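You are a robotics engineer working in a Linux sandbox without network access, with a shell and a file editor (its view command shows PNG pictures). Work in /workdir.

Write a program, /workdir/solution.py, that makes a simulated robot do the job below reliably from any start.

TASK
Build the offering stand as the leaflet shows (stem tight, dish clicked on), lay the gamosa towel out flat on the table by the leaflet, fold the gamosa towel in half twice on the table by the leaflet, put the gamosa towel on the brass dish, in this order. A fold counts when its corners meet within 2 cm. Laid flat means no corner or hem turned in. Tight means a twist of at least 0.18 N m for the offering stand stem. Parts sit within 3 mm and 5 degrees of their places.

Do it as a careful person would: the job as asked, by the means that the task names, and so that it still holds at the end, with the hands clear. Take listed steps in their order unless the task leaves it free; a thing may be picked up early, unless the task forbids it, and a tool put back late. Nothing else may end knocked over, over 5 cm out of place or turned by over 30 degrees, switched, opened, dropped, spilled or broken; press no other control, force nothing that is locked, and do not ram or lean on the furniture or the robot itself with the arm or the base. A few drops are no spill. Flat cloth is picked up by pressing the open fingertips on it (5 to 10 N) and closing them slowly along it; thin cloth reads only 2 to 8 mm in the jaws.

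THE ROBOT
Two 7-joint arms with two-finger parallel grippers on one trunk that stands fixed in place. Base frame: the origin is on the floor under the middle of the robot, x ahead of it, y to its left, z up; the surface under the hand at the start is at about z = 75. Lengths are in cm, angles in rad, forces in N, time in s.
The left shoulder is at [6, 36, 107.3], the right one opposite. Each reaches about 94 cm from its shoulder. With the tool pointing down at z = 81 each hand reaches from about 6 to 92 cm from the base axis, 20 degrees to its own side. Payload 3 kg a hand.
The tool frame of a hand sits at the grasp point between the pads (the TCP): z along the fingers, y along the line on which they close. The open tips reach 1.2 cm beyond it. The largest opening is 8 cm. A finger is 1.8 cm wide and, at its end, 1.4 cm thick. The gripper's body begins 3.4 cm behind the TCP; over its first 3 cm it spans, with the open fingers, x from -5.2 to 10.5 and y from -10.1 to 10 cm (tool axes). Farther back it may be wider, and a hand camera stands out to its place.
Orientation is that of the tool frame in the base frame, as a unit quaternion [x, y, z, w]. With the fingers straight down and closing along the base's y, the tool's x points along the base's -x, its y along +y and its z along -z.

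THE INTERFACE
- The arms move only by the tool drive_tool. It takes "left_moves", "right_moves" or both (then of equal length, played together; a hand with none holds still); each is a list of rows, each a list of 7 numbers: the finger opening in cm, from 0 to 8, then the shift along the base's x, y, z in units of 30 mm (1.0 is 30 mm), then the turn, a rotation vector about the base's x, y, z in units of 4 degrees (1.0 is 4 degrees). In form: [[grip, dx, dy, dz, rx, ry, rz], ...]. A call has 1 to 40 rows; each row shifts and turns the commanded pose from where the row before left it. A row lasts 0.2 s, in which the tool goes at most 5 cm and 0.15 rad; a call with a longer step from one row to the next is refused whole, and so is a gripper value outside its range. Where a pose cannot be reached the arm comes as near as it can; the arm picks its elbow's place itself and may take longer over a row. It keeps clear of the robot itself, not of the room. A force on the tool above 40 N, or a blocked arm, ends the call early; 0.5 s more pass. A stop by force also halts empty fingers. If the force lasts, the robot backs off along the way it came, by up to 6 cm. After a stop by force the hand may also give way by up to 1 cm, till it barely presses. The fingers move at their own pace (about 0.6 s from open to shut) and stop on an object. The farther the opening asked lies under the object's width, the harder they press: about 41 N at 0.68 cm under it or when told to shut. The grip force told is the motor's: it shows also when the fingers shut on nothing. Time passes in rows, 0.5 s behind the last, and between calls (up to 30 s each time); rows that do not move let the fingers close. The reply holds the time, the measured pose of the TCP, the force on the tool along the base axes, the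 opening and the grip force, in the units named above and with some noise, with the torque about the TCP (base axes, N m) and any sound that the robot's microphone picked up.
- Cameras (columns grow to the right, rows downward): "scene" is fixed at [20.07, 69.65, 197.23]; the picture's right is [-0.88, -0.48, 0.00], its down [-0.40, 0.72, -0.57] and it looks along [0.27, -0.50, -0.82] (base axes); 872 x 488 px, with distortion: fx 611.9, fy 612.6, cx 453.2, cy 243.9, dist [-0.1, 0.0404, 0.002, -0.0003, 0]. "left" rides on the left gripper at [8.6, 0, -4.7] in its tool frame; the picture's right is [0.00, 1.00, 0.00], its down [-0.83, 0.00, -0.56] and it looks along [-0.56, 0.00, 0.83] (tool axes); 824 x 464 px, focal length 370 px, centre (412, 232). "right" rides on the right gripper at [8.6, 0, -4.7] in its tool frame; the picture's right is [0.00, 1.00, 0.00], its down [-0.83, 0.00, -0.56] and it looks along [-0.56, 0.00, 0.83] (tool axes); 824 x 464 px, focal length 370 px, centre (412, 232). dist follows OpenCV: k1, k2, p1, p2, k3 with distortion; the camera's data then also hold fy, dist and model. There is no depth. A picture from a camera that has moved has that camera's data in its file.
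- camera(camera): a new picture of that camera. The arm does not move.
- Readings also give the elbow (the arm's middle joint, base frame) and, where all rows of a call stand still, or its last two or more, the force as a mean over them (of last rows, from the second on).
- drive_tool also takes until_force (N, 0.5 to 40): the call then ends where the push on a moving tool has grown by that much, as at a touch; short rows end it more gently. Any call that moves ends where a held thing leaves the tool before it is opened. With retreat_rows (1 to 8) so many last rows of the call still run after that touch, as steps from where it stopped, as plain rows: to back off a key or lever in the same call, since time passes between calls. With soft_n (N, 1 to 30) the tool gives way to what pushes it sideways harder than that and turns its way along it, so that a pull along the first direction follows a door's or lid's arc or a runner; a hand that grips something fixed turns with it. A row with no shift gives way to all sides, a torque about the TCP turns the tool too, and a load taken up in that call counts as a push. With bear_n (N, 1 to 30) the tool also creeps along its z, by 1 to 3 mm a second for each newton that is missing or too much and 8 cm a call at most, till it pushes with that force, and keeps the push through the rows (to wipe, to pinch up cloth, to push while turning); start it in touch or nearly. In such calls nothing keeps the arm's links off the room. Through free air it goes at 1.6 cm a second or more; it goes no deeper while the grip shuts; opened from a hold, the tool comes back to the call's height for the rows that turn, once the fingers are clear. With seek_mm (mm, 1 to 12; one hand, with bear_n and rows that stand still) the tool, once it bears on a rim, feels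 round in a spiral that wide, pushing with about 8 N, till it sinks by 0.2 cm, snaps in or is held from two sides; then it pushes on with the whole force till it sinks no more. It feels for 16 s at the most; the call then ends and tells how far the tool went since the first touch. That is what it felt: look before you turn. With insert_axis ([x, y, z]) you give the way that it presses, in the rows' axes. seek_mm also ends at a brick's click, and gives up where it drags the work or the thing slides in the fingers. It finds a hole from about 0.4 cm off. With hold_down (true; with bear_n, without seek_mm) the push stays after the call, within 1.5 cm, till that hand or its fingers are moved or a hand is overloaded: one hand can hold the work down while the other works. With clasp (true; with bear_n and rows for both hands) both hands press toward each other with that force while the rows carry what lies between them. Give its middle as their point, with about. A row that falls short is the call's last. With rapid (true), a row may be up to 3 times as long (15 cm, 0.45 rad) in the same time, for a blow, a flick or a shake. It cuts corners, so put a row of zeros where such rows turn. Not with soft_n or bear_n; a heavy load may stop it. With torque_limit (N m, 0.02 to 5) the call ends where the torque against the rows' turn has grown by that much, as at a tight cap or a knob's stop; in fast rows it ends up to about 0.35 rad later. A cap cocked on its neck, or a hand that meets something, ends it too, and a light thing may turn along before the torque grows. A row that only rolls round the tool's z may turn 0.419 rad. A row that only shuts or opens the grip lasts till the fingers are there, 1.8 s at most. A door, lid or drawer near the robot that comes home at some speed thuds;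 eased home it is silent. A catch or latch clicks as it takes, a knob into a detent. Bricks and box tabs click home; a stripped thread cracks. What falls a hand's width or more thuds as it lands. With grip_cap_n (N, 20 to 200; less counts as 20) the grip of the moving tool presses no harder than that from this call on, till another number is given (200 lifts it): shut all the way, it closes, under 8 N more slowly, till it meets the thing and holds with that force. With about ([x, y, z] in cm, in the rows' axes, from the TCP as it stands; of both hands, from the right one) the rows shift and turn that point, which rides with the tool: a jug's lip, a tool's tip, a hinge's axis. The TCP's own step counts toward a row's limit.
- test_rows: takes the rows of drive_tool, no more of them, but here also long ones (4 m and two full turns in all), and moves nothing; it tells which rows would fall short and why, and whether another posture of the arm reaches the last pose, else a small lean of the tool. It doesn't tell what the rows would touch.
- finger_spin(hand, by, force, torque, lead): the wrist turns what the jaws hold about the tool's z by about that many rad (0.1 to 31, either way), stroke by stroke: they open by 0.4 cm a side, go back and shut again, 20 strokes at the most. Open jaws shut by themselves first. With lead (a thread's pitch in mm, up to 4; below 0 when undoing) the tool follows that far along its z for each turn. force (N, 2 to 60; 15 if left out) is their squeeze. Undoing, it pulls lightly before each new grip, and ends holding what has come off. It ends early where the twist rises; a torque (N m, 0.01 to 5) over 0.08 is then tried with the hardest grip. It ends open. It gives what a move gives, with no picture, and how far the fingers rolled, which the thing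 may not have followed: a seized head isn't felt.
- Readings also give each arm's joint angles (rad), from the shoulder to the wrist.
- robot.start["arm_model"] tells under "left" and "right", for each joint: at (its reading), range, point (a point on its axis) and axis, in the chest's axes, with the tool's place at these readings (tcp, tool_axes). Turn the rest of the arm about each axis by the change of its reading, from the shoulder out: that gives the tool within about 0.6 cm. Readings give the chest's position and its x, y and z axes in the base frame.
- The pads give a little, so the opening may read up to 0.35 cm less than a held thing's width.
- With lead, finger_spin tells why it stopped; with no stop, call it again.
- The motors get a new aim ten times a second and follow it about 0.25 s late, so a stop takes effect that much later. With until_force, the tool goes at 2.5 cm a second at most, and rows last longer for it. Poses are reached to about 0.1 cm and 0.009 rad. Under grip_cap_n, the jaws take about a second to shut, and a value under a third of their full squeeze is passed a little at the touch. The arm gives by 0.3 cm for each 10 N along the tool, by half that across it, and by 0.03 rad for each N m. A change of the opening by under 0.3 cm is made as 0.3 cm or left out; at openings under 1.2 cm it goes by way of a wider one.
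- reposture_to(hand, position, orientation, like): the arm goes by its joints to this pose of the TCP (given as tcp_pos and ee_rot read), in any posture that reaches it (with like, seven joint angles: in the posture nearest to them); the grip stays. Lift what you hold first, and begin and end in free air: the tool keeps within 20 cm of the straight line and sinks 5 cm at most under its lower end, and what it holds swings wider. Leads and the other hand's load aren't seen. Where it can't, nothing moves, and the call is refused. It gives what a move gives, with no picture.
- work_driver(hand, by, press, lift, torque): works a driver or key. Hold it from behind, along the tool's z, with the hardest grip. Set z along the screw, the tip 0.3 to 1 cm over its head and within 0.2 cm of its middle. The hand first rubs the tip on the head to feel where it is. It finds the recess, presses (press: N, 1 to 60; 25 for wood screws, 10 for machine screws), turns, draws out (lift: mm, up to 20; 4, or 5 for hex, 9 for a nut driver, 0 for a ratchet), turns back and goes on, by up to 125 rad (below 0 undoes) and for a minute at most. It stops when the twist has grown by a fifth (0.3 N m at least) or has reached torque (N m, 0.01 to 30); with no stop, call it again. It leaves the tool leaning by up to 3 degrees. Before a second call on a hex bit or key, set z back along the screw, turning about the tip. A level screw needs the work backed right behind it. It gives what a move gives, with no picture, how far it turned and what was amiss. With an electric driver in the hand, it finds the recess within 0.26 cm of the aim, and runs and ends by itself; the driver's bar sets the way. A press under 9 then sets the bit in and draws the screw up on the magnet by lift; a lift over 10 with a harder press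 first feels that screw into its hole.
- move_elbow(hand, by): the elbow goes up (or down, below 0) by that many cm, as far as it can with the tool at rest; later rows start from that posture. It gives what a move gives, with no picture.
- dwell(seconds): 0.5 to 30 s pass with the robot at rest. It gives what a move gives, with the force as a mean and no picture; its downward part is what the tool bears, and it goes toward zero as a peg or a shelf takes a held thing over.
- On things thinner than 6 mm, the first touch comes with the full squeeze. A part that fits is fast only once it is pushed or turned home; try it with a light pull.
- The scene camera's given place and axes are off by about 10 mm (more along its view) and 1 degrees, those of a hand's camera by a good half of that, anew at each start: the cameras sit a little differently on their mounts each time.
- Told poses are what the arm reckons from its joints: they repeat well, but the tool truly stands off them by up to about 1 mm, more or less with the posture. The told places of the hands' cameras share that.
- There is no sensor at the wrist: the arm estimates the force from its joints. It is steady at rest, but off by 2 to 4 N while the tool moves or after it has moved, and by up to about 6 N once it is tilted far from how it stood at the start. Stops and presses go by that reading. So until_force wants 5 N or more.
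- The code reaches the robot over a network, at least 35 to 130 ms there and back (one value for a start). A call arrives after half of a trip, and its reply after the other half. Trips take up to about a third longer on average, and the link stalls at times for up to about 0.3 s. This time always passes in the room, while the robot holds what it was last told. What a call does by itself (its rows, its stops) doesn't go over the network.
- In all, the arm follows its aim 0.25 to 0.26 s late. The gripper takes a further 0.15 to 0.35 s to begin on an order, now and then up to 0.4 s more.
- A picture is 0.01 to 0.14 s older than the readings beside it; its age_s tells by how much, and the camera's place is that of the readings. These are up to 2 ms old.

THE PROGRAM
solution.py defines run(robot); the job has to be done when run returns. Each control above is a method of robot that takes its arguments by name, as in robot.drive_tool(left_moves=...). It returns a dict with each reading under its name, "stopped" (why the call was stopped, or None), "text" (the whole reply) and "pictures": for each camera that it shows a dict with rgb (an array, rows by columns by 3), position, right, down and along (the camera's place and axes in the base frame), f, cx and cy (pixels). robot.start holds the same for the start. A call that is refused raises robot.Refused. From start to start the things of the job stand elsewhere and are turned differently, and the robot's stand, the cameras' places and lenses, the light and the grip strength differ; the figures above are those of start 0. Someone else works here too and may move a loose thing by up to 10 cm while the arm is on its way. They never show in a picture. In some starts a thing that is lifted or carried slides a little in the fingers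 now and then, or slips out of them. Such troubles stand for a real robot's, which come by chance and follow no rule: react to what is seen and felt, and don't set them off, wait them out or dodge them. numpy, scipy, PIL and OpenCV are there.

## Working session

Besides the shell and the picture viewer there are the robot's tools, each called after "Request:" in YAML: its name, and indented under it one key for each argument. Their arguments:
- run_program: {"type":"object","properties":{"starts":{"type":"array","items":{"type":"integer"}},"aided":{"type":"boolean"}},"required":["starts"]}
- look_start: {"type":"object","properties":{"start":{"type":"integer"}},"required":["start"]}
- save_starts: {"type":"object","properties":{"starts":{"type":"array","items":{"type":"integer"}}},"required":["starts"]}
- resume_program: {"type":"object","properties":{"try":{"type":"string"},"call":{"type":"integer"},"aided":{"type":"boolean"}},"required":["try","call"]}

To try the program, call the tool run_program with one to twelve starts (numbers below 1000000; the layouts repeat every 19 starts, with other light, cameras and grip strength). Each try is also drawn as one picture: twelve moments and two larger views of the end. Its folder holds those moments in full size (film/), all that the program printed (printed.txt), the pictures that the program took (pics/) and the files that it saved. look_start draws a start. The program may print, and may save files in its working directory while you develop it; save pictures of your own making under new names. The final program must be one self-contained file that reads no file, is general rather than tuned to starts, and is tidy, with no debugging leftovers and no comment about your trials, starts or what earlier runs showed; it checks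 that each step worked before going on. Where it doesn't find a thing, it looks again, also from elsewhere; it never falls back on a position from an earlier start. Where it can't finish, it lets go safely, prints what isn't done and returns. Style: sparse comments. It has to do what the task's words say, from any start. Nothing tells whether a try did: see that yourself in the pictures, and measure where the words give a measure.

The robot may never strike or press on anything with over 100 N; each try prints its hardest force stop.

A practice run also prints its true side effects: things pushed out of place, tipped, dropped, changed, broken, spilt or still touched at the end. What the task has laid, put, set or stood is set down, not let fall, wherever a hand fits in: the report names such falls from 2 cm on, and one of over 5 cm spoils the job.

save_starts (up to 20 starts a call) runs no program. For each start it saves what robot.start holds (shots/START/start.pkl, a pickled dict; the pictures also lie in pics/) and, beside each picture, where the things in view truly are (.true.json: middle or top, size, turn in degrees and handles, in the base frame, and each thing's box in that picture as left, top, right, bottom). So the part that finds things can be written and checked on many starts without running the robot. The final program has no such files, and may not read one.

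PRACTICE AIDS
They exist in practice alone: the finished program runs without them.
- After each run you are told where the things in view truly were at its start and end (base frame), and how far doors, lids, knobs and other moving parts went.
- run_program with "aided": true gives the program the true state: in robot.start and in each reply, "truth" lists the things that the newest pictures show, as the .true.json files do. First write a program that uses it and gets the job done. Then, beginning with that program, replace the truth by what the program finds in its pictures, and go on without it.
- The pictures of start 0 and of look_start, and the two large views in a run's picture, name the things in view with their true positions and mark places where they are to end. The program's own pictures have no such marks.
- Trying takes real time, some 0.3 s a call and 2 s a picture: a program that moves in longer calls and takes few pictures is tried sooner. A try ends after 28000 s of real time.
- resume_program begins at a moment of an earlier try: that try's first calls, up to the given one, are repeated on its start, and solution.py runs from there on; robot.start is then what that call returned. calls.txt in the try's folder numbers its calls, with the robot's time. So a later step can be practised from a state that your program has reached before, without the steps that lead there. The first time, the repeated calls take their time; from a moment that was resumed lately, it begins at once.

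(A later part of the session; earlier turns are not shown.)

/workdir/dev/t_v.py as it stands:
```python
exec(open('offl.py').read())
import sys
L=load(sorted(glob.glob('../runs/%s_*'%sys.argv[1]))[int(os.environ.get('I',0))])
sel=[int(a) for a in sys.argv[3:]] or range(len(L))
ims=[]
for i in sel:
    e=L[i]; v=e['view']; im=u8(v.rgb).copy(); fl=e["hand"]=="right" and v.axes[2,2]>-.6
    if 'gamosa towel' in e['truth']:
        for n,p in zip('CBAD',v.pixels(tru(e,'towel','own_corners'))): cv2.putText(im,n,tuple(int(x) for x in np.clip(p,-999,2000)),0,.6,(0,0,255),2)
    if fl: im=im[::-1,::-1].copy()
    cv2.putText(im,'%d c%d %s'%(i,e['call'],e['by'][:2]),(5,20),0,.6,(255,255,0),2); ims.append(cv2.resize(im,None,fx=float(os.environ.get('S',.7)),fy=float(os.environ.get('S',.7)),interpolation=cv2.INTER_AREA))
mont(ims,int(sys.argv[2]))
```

Request:
resume_program:
  try: "077_start100"
  call: 311
  aided: true

```text
start 100: the program ran to its end; ended at 551 s after 39 calls; force stops 0; side effects: none; picture: runs/082_start100/film.png
truly, at the start (base frame, cm): offering stand foot middle [61.0, -39.9, 80.3], turned -91.0 degrees; petal ring middle [43.5, -27.0, 75.6], turned 20.0 degrees; silver collar middle [43.2, -37.3, 76.0], turned -3.0 degrees; offering stand stem middle [45.6, -47.0, 77.5], turned -105.0 degrees; brass dish middle [59.0, -14.0, 76.7], turned -90.0 degrees; gamosa towel middle [52.5, 16.8, 76.9], its own corners [[46.2, 20.7, 76.1], [46.1, 7.8, 78.3], [55.0, 2.1, 76.1], [58.4, 21.9, 75.1]], 28% lying open; table by the leaflet top [59.5, -10.0, 75.0], turned -90.0 degrees; brass dish top [59.0, -14.0, 76.5], turned -90.0 degrees
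truly, at the end (base frame, cm): offering stand foot middle [61.0, -40.3, 80.3], turned -83.0 degrees; petal ring middle [60.9, -40.3, 82.0], turned 30.0 degrees; silver collar middle [60.9, -40.3, 83.6], turned 5.0 degrees; offering stand stem middle [61.0, -40.3, 87.9], turned -123.0 degrees; brass dish middle [61.0, -40.3, 91.7], turned -123.0 degrees; gamosa towel middle [48.3, 1.7, 75.6], its own corners [[43.8, -7.4, 76.6], [42.9, -9.0, 75.6], [41.6, -8.0, 76.1], [43.2, -6.3, 75.7]], 26% lying open; table by the leaflet top [59.5, -10.0, 75.0], turned -90.0 degrees; brass dish top [61.0, -40.3, 91.5], turned -123.0 degrees; offering stand leaflet middle [85.0, -10.0, 88.3], turned -90.0 degrees

 W1  4.4,-1.4,75.2 6.4,39.7,75.1 6.3,39.8,75.2 5.0,-0.3,75.3 0.51 76.4  PAIRS 0.2 1.3 out6.3,40.2 top6.3,40.1 out4.3,-1.8 top4.4,-1.3 ends [[[6.3, 40.1], [6.4, 39.7]], [[4.4, -1.3], [4.4, -1.4]]] s0.45 
 W16 (-8, 118) 5.4,-7.7,115.9 4.5,-9.7,78.5 3.8,-8.6,78.6 5.3,-8.3,116.7 0.05 119.1  PAIRS 1.0 1.3 
 W19 (3, 104) 5.4,3.2,102.1 5.8,-9.7,75.1 3.5,-5.0,75.8 5.3,2.5,102.9 0.16 105.6  
 W22 (14, 95) 5.5,14.1,93.3 6.6,-9.4,75.1 3.6,-5.0,75.9 5.5,13.5,94.1 0.28 96.7  
 W25 (33, 88) 5.3,32.8,86.3 5.4,0.5,75.5 4.1,1.5,76.1 5.3,32.3,87.1 0.4 89.8  PAIRS 0.9 1.7 
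 W28 (25, 90) 5.5,25.0,88.2 5.4,0.5,75.5 4.1,1.5,76.1 5.4,24.5,89.0 0.32 91.5  PAIRS 0.9 1.7 
 W32 pre 5.6,5.8,78.7 5.4,0.5,75.5 4.1,1.5,76.1 5.5,5.6,79.5 0.26 81.7  SPREAD 5.3/6.5 
 W36 open 6.3,2.1,76.6 5.4,0.5,75.6 4.1,1.5,76.1 5.7,3.2,75.7 0.26 77.9  SPREAD 2.7/2.7
```

```bash
cd /workdir/dev; S=.5 python3 t_v.py 082 3 1 2 3 4 5 6 7 8 10
```

```text
(no output)
```

View /workdir/tmp/a.png

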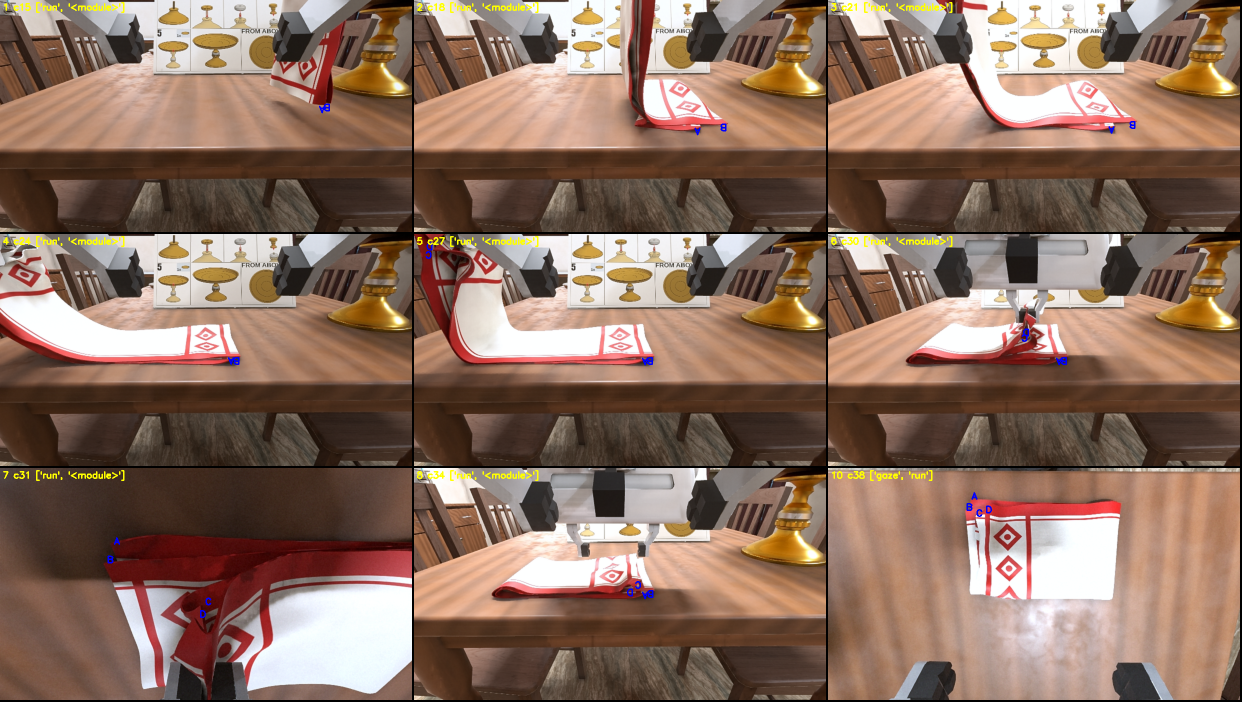

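```bash
cd /workdir/dev; ls; wc -l src/*; cat src/a_motion.py src/b_view.py
```

```text
base0.py
build.sh
crop.py
e1.py
e10.py
e11.py
e12.py
e13.py
e14.py
e15.py
e16.py
e17.py
e18.py
e19.py
e2.py
e20.py
e21.py
e22.py
e23.py
e24.py
e25.py
e26.py
e27.py
e28.py
e29.py
e3.py
e30.py
e31.py
e32.py
e33.py
e34.py
e35.py
e36.py
e4.py
e5.py
e6.py
e7.py
e8.py
e9.py
last.sh
mkres.py
mont.py
offl.py
src
t_ba.py
t_cal.py
t_cl2.py
t_cls.py
t_col.py
t_d3.py
t_d4.py
t_d5.py
t_dia.py
t_dish.py
t_dish2.py
t_fing.py
t_parts.py
t_pat.py
t_pat2.py
t_rz.py
t_sh.py
t_st.py
t_tab.py
t_v.py
t_x.py
t_z.py
x_collect.py
x_e1.py
x_e2.py
x_hook.py
x_res.py
x_stand.py
x_survey_old.py
x_tow.py
  298 src/a_motion.py
  160 src/b_view.py
   34 src/c_survey.py
  115 src/d_parts.py
  380 src/e_stand.py
  108 src/f_cloth.py
  361 src/g_towel.py
 1456 total
"""Builds the offering stand, lays the gamosa flat, folds it twice and puts it on the dish.

After a first survey everything is reckoned in the table's frame: the origin lies under the middle
of its near edge, x points to the leaflet, y to the left. Lengths are in cm.
"""
import itertools
import math
from contextlib import suppress
from math import radians as rad

import cv2
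import numpy as np
from scipy.optimize import least_squares, minimize
from scipy.spatial.transform import Rotation

TABLE = 75.0
HALF_WIDTH = 42.0
LEAFLET = 37.8
TIP = 1.23
CAMERA_AT = np.array([8.6, 0.0, -4.7])
CAMERA_LEAN = rad(34.2)
PAD_CORNER = np.array([0.9, 4.92, 0.92])
FINGER_ROW = 320
UP = np.array([0.0, 0.0, 1.0])
DOWN = np.diag([-1.0, 1.0, -1.0])


class Trouble(Exception):
    """A step did not work out and may be tried again."""


class Slip(Trouble):
    """Something left the fingers."""


class Stuck(Exception):
    """The job cannot go on."""


def norm(v):
    return float(np.linalg.norm(v))


def unit(v):
    return np.asarray(v, float) / max(norm(v), 1e-9)


def at(xy, z):
    xy = np.asarray(xy, float)[..., :2]
    return np.concatenate([xy, np.full_like(xy[..., :1], z)], -1)


def heading(angle):
    return np.stack([np.cos(angle), np.sin(angle)], -1)


def around(count):
    return heading(np.arange(count) * math.tau / count)


def angle_of(v):
    return math.atan2(v[1], v[0])


def left_of(v):
    return np.array([-v[1], v[0]])


def wrap(angle, near=0.0):
    return near + (angle - near + math.pi) % math.tau - math.pi


def turned(vector):
    return Rotation.from_rotvec(vector).as_matrix()


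def grid(low, high, step):
    return np.stack(np.meshgrid(*(np.arange(a, b + step / 2, step) for a, b in zip(low, high)), indexing='ij'), -1)


def ramp(value, low, high):
    return np.clip((value - low) / (high - low), 0, 1)


class Pose:
    """A TCP place, a yaw (from the camera toward the fingers) and a lean (the level vector, in rad, that the fingers point to)."""

    def __init__(self, pos, yaw, lean=(0.0, 0.0)):
        self.pos, self.yaw, self.lean = np.array(pos, float), float(yaw), np.array(lean, float)

    @classmethod
    def of(cls, pos, rot, near):
        lean = unit(rot[:2, 2]) * math.acos(np.clip(-rot[2, 2], -1, 1))
        rest = cls(pos, 0, lean).rot.T @ rot
        return cls(pos, wrap(-math.atan2(rest[1, 0], rest[0, 0]), near), lean)

    @property
    def rot(self):
        return turned([self.lean[1], -self.lean[0], 0]) @ turned(UP * self.yaw) @ DOWN

    def to(self, pos):
        return Pose(pos, self.yaw, self.lean)

    def moved(self, shift):
        return self.to(self.pos + shift)

    def level(self, z):
        return self.to(at(self.pos, z))

    def toward(self, other, part):
        return Pose(*(a + (b - a) * part for a, b in
                      ((self.pos, other.pos), (self.yaw, other.yaw), (self.lean, other.lean))))


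def viewpoint(eye, yaw, tilt):
    """The pose that puts the hand camera at eye, looking tilt away from straight down toward yaw."""
    pose = Pose(eye, yaw, heading(yaw) * (tilt - CAMERA_LEAN))
    return pose.moved(-pose.rot @ CAMERA_AT)


class Hand:
    def __init__(self, rig, name):
        self.rig, self.name = rig, name
        self.side = 1 if name == 'left' else -1
        self.grip, self.yaw = 8.0, 0.0
        self.mount, self.balance = np.zeros(6), np.ones(3)

    def reading(self, key):
        return self.rig.state[f'{self.name}_{key}']

    @property
    def pos(self):
        return self.rig.local(self.reading('tcp_pos'))

    @property
    def rot(self):
        return self.rig.axes.T @ Rotation.from_quat(self.reading('ee_rot')).as_matrix()

    @property
    def pose(self):
        return Pose.of(self.pos, self.rot, self.yaw)

    @property
    def gap(self):
        return self.reading('finger_gap')

    @property
    def force(self):
        return self.rig.axes.T @ self.rig.state.get(f'{self.name}_mean force', self.reading('force'))

    @property
    def shoulder(self):
        return self.rig.local([6.0, 36.0 * self.side, 107.3])

    def bearing(self, pos):
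        return angle_of(pos[:2] - self.shoulder[:2])

    def easy_yaw(self, pos):
        """The yaw at which the wrist is in the middle of its range."""
        return self.bearing(pos) - self.side * rad(45)

    def stretch(self, pose):
        """How far the wrist is from the shoulder; the arm spans about 72."""
        axis = pose.rot[:, 2]
        offset = pose.pos - 20.7 * axis - self.shoulder
        return math.hypot(offset @ axis, norm(np.cross(offset, axis)) - 8.8)

    def reaching(self, pose, limit=68.0):
        """The pose, leant away from the shoulder as far as the reach needs."""
        out = heading(self.bearing(pose.pos))
        for extra in np.radians(np.arange(0, 70, 2)):
            leant = Pose(pose.pos, pose.yaw, pose.lean + out * extra)
            if self.stretch(leant) < limit:
                break
        return leant

    def move(self, *way, **options):
        return self.rig.move({self: way}, **options)

    def can(self, *way):
        return self.rig.can({self: way})

    def way_to(self, pose, height):
        now = self.pose
        return now.level(max(now.pos[2], height)), pose.level(max(pose.pos[2], height)), pose

    def rise(self, z):
        """Goes up to z, giving up some of its lean and yaw where the arm needs that."""
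        now = self.pose
        if now.pos[2] > z - 0.5:
            return
        for ease, shift in itertools.product((0, 0.25, 0.6, 1), (0, 6, -6)):
            goal = now.toward(Pose(now.pos, self.easy_yaw(now.pos)), ease).to(at(now.pos[:2] + shift * heading(self.bearing(now.pos)), z))
            if self.can(goal):
                return self.move(goal, step=3)
        self.rig.call('move_elbow', hand=self.name, by=10)
        self.move(now.level(z))

    def straighten(self, place, z=104):
        """Lifts the hand and brings the arm to its usual posture over a place."""
        self.rise(z - 2)
        pose = Pose(at(place, z), self.easy_yaw(place))
        pose = self.reaching(pose.moved(at(heading(self.bearing(place)), 0) * max(40 - self.stretch(pose), 0)))
        self.rig.call('reposture_to', hand=self.name, position=(self.rig.origin + self.rig.axes @ pose.pos).tolist(),
                      orientation=Rotation.from_matrix(self.rig.axes @ pose.rot).as_quat().tolist(),
                      like=[0.1, 0.0, 0.1, 2.0, 0.0, 1.1, -0.8])
        self.yaw = pose.yaw

    def park(self):
        self.straighten(self.rig.local([42, 42 * self.side, 0]), 114)

    def settle(self, pose):
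        for _ in range(3):
            self.move(pose, step=2)
            if norm(self.pos - pose.pos) < 0.06:
                break

    def touch(self, shift, force=5, step=0.4):
        """Moves until something is felt; tells whether it was."""
        return bool(self.move(self.pose.moved(shift), step=step, until_force=force)['stopped'])

    def stay(self, rows=1, **options):
        return self.rig.drive({self: [[self.grip] + [0.0] * 6] * rows}, **options)

    def open(self, grip):
        self.grip = grip
        return self.stay()

    def look(self):
        picture = self.rig.call('camera', camera=self.name)['pictures'][self.name]
        return View(picture, self)


class Rig:
    def __init__(self, robot):
        self.robot, self.state = robot, robot.start
        self.origin, self.axes = np.zeros(3), np.eye(3)
        self.left, self.right = self.hands = Hand(self, 'left'), Hand(self, 'right')

    def local(self, point):
        return (np.asarray(point, float) - self.origin) @ self.axes

    def adopt_frame(self, origin, yaw):
        self.origin, self.axes = at(origin, 0), turned(UP * yaw)
        for hand in self.hands:
            hand.yaw -= yaw

    def call(self, control, **arguments):
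        try:
            reply = getattr(self.robot, control)(**arguments)
        except self.robot.Refused as refusal:
            raise Trouble(f'{control} was refused: {refusal}')
        if 'left_tcp_pos' in reply:
            self.state = reply
        return reply

    def row(self, grip, a, b):
        spin = Rotation.from_matrix(b.rot @ a.rot.T).as_rotvec(degrees=True)
        return [float(v) for v in (grip, *self.axes @ (b.pos - a.pos) / 3, *self.axes @ spin / 4)]

    def paths(self, ways, step, turn):
        paths = {hand: [hand.pose] for hand in ways}
        for goals in zip(*ways.values()):
            legs = [(path, path[-1], goal) for path, goal in zip(paths.values(), goals)]
            count = max(math.ceil(max(norm(b.pos - a.pos) / step, (abs(b.yaw - a.yaw) + norm(b.lean - a.lean)) / turn) - 0.01)
                        for _, a, b in legs)
            for path, a, b in legs:
                path += [a.toward(b, (i + 1) / count) for i in range(count)]
        return {hand: path if len(path) > 1 else path * 2 for hand, path in paths.items()}

    def rows(self, paths):
        return {hand: [self.row(hand.grip, a, b) for a, b in zip(path, path[1:])] for hand, path in paths.items()}

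    def can(self, ways):
        rows = self.rows(self.paths(ways, 25, 0.7))
        return 'fall short' not in self.call('test_rows', **{f'{hand.name}_moves': rows[hand] for hand in rows})['text']

    def drive(self, rows, **options):
        reply = self.call('drive_tool', **{f'{hand.name}_moves': rows[hand] for hand in rows}, **options)
        stop = reply['stopped'] or ''
        if 'left the tool' in stop:
            raise Slip('it slipped out of the fingers')
        if 'passed its limit' in stop or 'blocked' in stop:
            raise Trouble('the arm met something')
        if 'out of reach' in reply['text']:
            raise Trouble('a pose was out of reach')
        return reply

    def move(self, ways, step=4.0, turn=0.14, **options):
        paths = self.paths(ways, step, turn)
        for first in range(0, len(next(iter(paths.values()))) - 1, 40):
            part = {hand: path[first:first + 41] for hand, path in paths.items()}
            for hand, path in part.items():
                hand.yaw = (min(pose.yaw for pose in path) + max(pose.yaw for pose in path)) / 2
            reply = self.drive(self.rows(part), **options)
            if reply['stopped']:
                break
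        return reply


class View:
    """A hand camera's picture, with its pose corrected for how the camera sits on its mount."""

    def __init__(self, picture, hand):
        self.raw = np.ascontiguousarray(picture['rgb'], np.uint8)
        self.told_eye = hand.rig.local(picture['position'])
        self.told_axes = hand.rig.axes.T @ np.array([picture[key] for key in ('right', 'down', 'along')], float).T
        self.focal, self.centre = picture['f'], np.array([picture['cx'], picture['cy']]) - 0.5
        self.remount(hand.mount)
        self.rebalance(hand.balance)

    def remount(self, mount):
        self.eye = self.told_eye + self.told_axes @ mount[:3]
        self.axes = self.told_axes @ turned(mount[3:])

    def rebalance(self, balance):
        self.rgb = cv2.GaussianBlur(np.minimum(self.raw * balance, 255).astype(np.float32), (0, 0), 0.6)

    def pixels(self, points):
        local = (np.asarray(points, float) - self.eye) @ self.axes
        return local[..., :2] / np.maximum(local[..., 2:], 1e-3) * self.focal + self.centre

    def rays(self, pixels):
        flat = (np.asarray(pixels, float) - self.centre) / self.focal
        rays = np.concatenate([flat, np.ones_like(flat[..., :1])], -1) @ self.axes.T
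        return rays / np.linalg.norm(rays, axis=-1, keepdims=True)

    def clear(self, pixels, floor=FINGER_ROW):
        """Whether pixels lie in the picture and above the band that the fingers travel in."""
        u, v = pixels[..., 0], pixels[..., 1]
        height, width = self.raw.shape[:2]
        return (u > 2) & (u < width - 3) & (v > 2) & (v < min(floor, height - 3))

    def colours(self, pixels):
        pixels = pixels.astype(np.float32)
        colours = cv2.remap(self.rgb, pixels.reshape(len(pixels), -1, 2), None, cv2.INTER_LINEAR, borderMode=cv2.BORDER_REPLICATE)
        return colours.reshape(pixels.shape[:-1] + (3,))

    def sample(self, points, floor=FINGER_ROW):
        pixels = self.pixels(points)
        return self.colours(pixels), self.clear(pixels, floor)


def steepest_rise(profile):
    rise = np.maximum(np.diff(profile), 0)
    first = max(rise.argmax() - 2, 0)
    weights = rise[first:first + 5] + 1e-6
    return first + 0.5 + weights @ np.arange(len(weights)) / weights.sum()


def find_pads(views):
    """The outer tip corners of the two open pads in the picture, and the colour of the grey fingers beside them."""
    stack = np.array([view.raw for view in views])
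    colour, brightest = stack.mean(0), cv2.GaussianBlur(stack.max((0, 3)).astype(np.float32), (0, 0), 0.8)
    grey = colour.max(2)
    dark = (brightest < 1.5 * np.percentile(brightest[340:], 6) + 12).astype(np.uint8)
    dark[:280] = 0
    count, labels, stats, middles = cv2.connectedComponentsWithStats(cv2.morphologyEx(dark, cv2.MORPH_OPEN, np.ones((9, 9))))
    corners, greys = [], []
    for side in (-1, 1):
        pad = max(range(1, count), key=lambda i: stats[i, 4] * ((middles[i, 0] - views[0].centre[0]) * side > 0))
        rows, columns = np.nonzero(labels == pad)
        top = int(np.percentile(rows, 2))
        lines = np.arange(top + 8, min(top + 38, rows.max()))
        rough = [side * (side * columns[rows == v]).max() for v in lines]
        edge = np.polyfit(lines, [u + side * (steepest_rise(grey[v, u + side * np.arange(-5, 7)]) - 5)
                                  for u, v in zip(rough, lines)], 1)
        tip = np.median([top + 4 - steepest_rise(grey[top + 4 - np.arange(14), int(np.polyval(edge, top)) - side * i])
                         for i in range(10, 28)])
        corners.append([np.polyval(edge, tip), tip])
        greys += [colour[v, u + side * 9] for u, v in zip(rough, lines)]
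    return np.array(corners), np.median(greys, 0)


def match_features(views):
    sift = cv2.SIFT_create(2500, contrastThreshold=0.02)
    features, pairs = [], []
    for view in views:
        points, looks = sift.detectAndCompute(cv2.cvtColor(view.raw[:FINGER_ROW], cv2.COLOR_RGB2GRAY), None)
        features.append((view, np.array([point.pt for point in points]) - 0.25, looks))
    for (a, pixels_a, looks_a), (b, pixels_b, looks_b) in itertools.combinations(features, 2):
        good = [(best.queryIdx, best.trainIdx) for best, second in cv2.BFMatcher().knnMatch(looks_a, looks_b, k=2)
                if best.distance < 0.8 * second.distance]
        if good and norm(a.told_eye - b.told_eye) > 2:
            first, second = np.array(good).T
            pairs.append((a, b, pixels_a[first], pixels_b[second]))
    return pairs


def calibrate(hand, views):
    """Finds the camera's white balance and its offset on its mount, with the hand still at the last view.

    The offset puts the pads where they are seen and makes the sight lines of matching features meet.
    """
    corners, grey = find_pads(views)
    pads = hand.pos + (PAD_CORNER * [[1, -1, 1], [1, 1, 1]]) @ hand.rot.T
    pairs = match_features(views)

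    def misses(mount):
        for view in views:
            view.remount(mount)
        out = []
        for a, b, pixels_a, pixels_b in pairs:
            base, ray_a, ray_b = unit(b.eye - a.eye), a.rays(pixels_a), b.rays(pixels_b)
            plane_a, plane_b = np.cross(base, ray_a), np.cross(base, ray_b)
            out.append((plane_a * ray_b).sum(1) * a.focal / np.sqrt((plane_a ** 2 + plane_b ** 2).sum(1)))
        return np.concatenate(out)

    def costs(mount):
        seen = misses(mount)[keep] / noise
        return np.concatenate([np.arcsinh(seen) * math.sqrt(60 / max(len(seen), 60)),
                               (views[-1].pixels(pads) - corners).ravel() / 0.7, mount / usual])

    mount, usual = np.zeros(6), np.array([0.5, 0.5, 1.0, 0.01, 0.01, 0.01])
    for gate, noise in ((0, 1.0), (12, 2.0), (4, 0.8), (1.5, 0.4)):
        keep = abs(misses(mount)) < gate
        mount = least_squares(costs, mount, x_scale=usual).x
    hand.mount, hand.balance = mount, grey.max() / grey
    for view in views:
        view.remount(hand.mount)
        view.rebalance(hand.balance)


def chroma(colours):
    """Log ratios of green to red and of blue to green, and the log brightness."""
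    logs = np.log(colours + 6)
    return logs[..., 1] - logs[..., 0], logs[..., 2] - logs[..., 1], logs[..., 0]


def find_table(views):
    """The middle of the table's near edge and the table's yaw, from where its wood ends in all views."""
    step = 0.5
    points = grid((-20, -100), (140, 100), step)
    slopes, counts = np.zeros(points.shape, np.float32), np.full(points.shape[:2], 1.5, np.float32)
    for view in views:
        colours, clear = view.sample(at(points, TABLE))
        green, _, light = chroma(colours)
        wood = cv2.GaussianBlur(0.7 * light - 4 * green, (0, 0), 1)
        clear = cv2.erode(clear.astype(np.uint8), np.ones((5, 5)))
        slopes += np.tanh(np.stack(np.gradient(wood), -1) / 0.1) * clear[..., None]
        counts += clear
    slopes /= counts[..., None]

    def best_at(yaw):
        axes = np.array([heading(yaw), left_of(heading(yaw))])
        places = grid((-10, -110), (130, 110), step) @ axes
        index = ((places - points[0, 0]) / step)[..., ::-1].astype(np.float32)
        ahead, aside = np.moveaxis(cv2.remap(slopes, index, None, cv2.INTER_LINEAR) @ axes.T, -1, 0)
        half, deep = round(HALF_WIDTH / step), round(LEAFLET / step)
        sides = np.roll(cv2.blur(aside, (1, deep)), -deep // 2, 0)
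        score = (cv2.blur(ahead, (2 * half, 1)) + 0.5 * (np.roll(sides, half, 1) - np.roll(sides, -half, 1))
                 - 0.3 * np.roll(cv2.blur(ahead, (half, 1)), -deep, 0))
        best = np.unravel_index(score.argmax(), score.shape)
        return float(score[best]), yaw, places[best]

    _, yaw, _ = max(best_at(yaw) for yaw in np.radians(np.arange(-75, 76, 1.5)))
    score, yaw, origin = max(best_at(yaw + extra) for extra in np.radians(np.arange(-1, 1.1, 0.25)))
    return origin, yaw, score
```

```bash
cd /workdir/dev; cat src/f_cloth.py
```

```text
def red(colours):
    """How red each place of a map is against the reddest near it; wood, white and glare give none."""
    excess = np.maximum(colours[..., 0] - colours[..., 1] - 2 * np.maximum(colours[..., 1] - colours[..., 2], 0), 0)
    return ramp(excess / np.maximum(cv2.dilate(excess, disc(1)), 0.3 * colours[..., 0] + 10), 0.25, 0.65)


def white(colours):
    green, blue, _ = chroma(colours)
    return ramp(green, -0.06, -0.02) * ramp(blue, -0.2, -0.12)


def disc(width):
    return cv2.getStructuringElement(cv2.MORPH_ELLIPSE, (2 * round(width / 2 / Sheet.STEP) + 1,) * 2)


class Corner:
    """A corner of the towel: its tip, and the directions of the red long hem and of the white end from there."""
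    DIAMOND = np.array([4.3, 4.1])
    PRINT = [(grid(low, high, 0.2).reshape(-1, 2), is_red) for low, high, is_red in (
        ((0.3, 0.3), (1.7, 1.1), True), ((2.0, 0.3), (4.0, 1.1), True), ((1.6, 1.8), (1.6, 3.6), True),
        ((-0.9, 0.2), (-0.3, 1.4), False), ((0.2, -0.9), (3.6, -0.3), False), ((0.3, 1.9), (0.9, 3.5), False),
        ((2.3, 1.9), (3.1, 2.9), False))]

    def __init__(self, tip, hem, end, score):
        self.tip, self.hem, self.end, self.score = tip, hem, end, score
        self.inward = unit(hem + end)
        self.side = 1 if end @ left_of(hem) > 0 else -1


class Sheet:
    """The towel from above: a map of its red print, and the outline of all cloth that hangs together with it."""
    STEP = 0.125

    def __init__(self, view, low=(-2, -14), high=(LEAFLET - 0.5, HALF_WIDTH + 2), z=TABLE + 0.1):
        self.points = grid(low, high, self.STEP)
        colours, self.seen = view.sample(at(self.points, z))
        self.red = (red(colours) * self.seen).astype(np.float32)
        cloth = (cv2.GaussianBlur((white(colours) * self.seen).astype(np.float32), (0, 0), 1) > 0.5) | (self.red > 0.5)
        cloth = cv2.morphologyEx(cv2.morphologyEx(cloth.astype(np.uint8), cv2.MORPH_CLOSE, disc(0.8)), cv2.MORPH_OPEN, disc(0.5))
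        _, labels = cv2.connectedComponents(cloth)
        amounts = np.bincount(labels.ravel(), (self.red * cloth).ravel()) * self.STEP ** 2
        self.mask = (labels == amounts.argmax()) & (amounts.max() > 2)
        self.cloth = self.points[self.mask]
        dot, gap, frame = (self.filtered([(np.vstack([radius * around(24) for radius in radii]), True)])
                           for radii in ((0.1, 0.25), (0.7,), (1.15, 1.25)))
        self.diamonds = np.minimum(dot, frame) - gap

    def filtered(self, pattern):
        half = round(4.5 / self.STEP)
        kernel = np.zeros((2 * half + 1,) * 2, np.float32)
        for spots, is_red in pattern:
            np.add.at(kernel, tuple(np.round(spots / self.STEP).astype(int).T + half), (1 if is_red else -1) / len(spots))
        return cv2.filter2D(self.red, -1, kernel, borderType=cv2.BORDER_CONSTANT)

    def amount(self, layer, points):
        index = ((points - self.points[0, 0]) / self.STEP)[..., ::-1].astype(np.float32)
        return cv2.remap(layer.astype(np.float32), index.reshape(-1, index.shape[-2], 2), None, cv2.INTER_LINEAR).reshape(index.shape[:-1])

    def refine_corner(self, tip, angle, turn):
        best = None
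        for reach, twist in ((0.3, 8), (0.1, 3)):
            options = grid((-2,) * 4, (2,) * 4, 1).reshape(-1, 4) * [reach / 2, reach / 2, rad(twist) / 2, rad(twist)]
            options += [*tip, angle, angle + turn * math.pi / 2] if best is None else best
            axes = heading(options[:, 2:])
            scores = np.prod([abs(self.amount(self.red, options[:, None, :2] + spots @ axes).mean(1) - (not is_red))
                              for spots, is_red in Corner.PRINT], 0) - 0.1 * abs((axes[:, 0] * axes[:, 1]).sum(1))
            best = options[scores.argmax()]
        axes = heading(best[2:])
        diamond = self.amount(self.diamonds, best[:2] + grid((3.6, 3.3), (5.2, 5.1), 0.1).reshape(-1, 2) @ axes).max()
        return Corner(best[:2], *axes, float(scores.max() * (0.5 + 0.5 * ramp(diamond, 0.2, 0.5))))

    def corners(self, least=0.6):
        """The corners that the print shows, the clearest first."""
        shapes = list(itertools.product(np.radians(np.arange(0, 360, 10)), (1, -1)))
        scores = np.array([self.filtered([(spots @ [heading(angle), turn * left_of(heading(angle))], is_red) for spots, is_red in Corner.PRINT])
                           for angle, turn in shapes])
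        best, which = scores.max(0), scores.argmax(0)
        peaks = np.argwhere((best == cv2.dilate(best, disc(1))) & (best > 1.7) & (cv2.erode(self.seen.astype(np.uint8), disc(3), borderValue=0) > 0))
        found = [self.refine_corner(self.points[i, j], *shapes[which[i, j]]) for i, j in peaks]
        found = sorted((corner for corner in found if corner.score > least), key=lambda corner: -corner.score)
        return [corner for i, corner in enumerate(found) if all(norm(corner.tip - other.tip) > 2 for other in found[:i])]

    def edge(self, point, direction):
        """Where the cloth ends on the line from a point in a direction."""
        offsets = self.cloth - point
        offsets = offsets[abs(offsets @ left_of(direction)) < 1]
        if not len(offsets):
            raise Trouble('the edge of the towel was not found')
        return point + direction * np.percentile(offsets @ direction, 99.5)

    def tip(self, direction):
        """The outermost point of the cloth in a direction."""
        if not len(self.cloth):
            raise Trouble('the towel was not found')
        return self.cloth[np.argsort(self.cloth @ direction)[-3:]].mean(0)

    def stack(self, hem, end):
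        """At a stack of corners: the tip of their common outline, and that of the top layer, told by its first diamond."""
        axes, tip = np.array([hem, end]), self.tip(-hem - end)
        offsets = (self.cloth - tip) @ axes.T
        outer = tip + np.percentile(offsets[(offsets < 2.5).all(1)], 3, axis=0) @ axes
        spots = grid((3, 2.3), (7.5, 6.5), 0.1).reshape(-1, 2)
        marks = self.amount(self.diamonds, outer + spots @ axes)
        if marks.max() < 0.3:
            raise Trouble('the top corner does not lie flat')
        return outer, outer + np.maximum(spots[marks.argmax()] - Corner.DIAMOND, 0) @ axes
```

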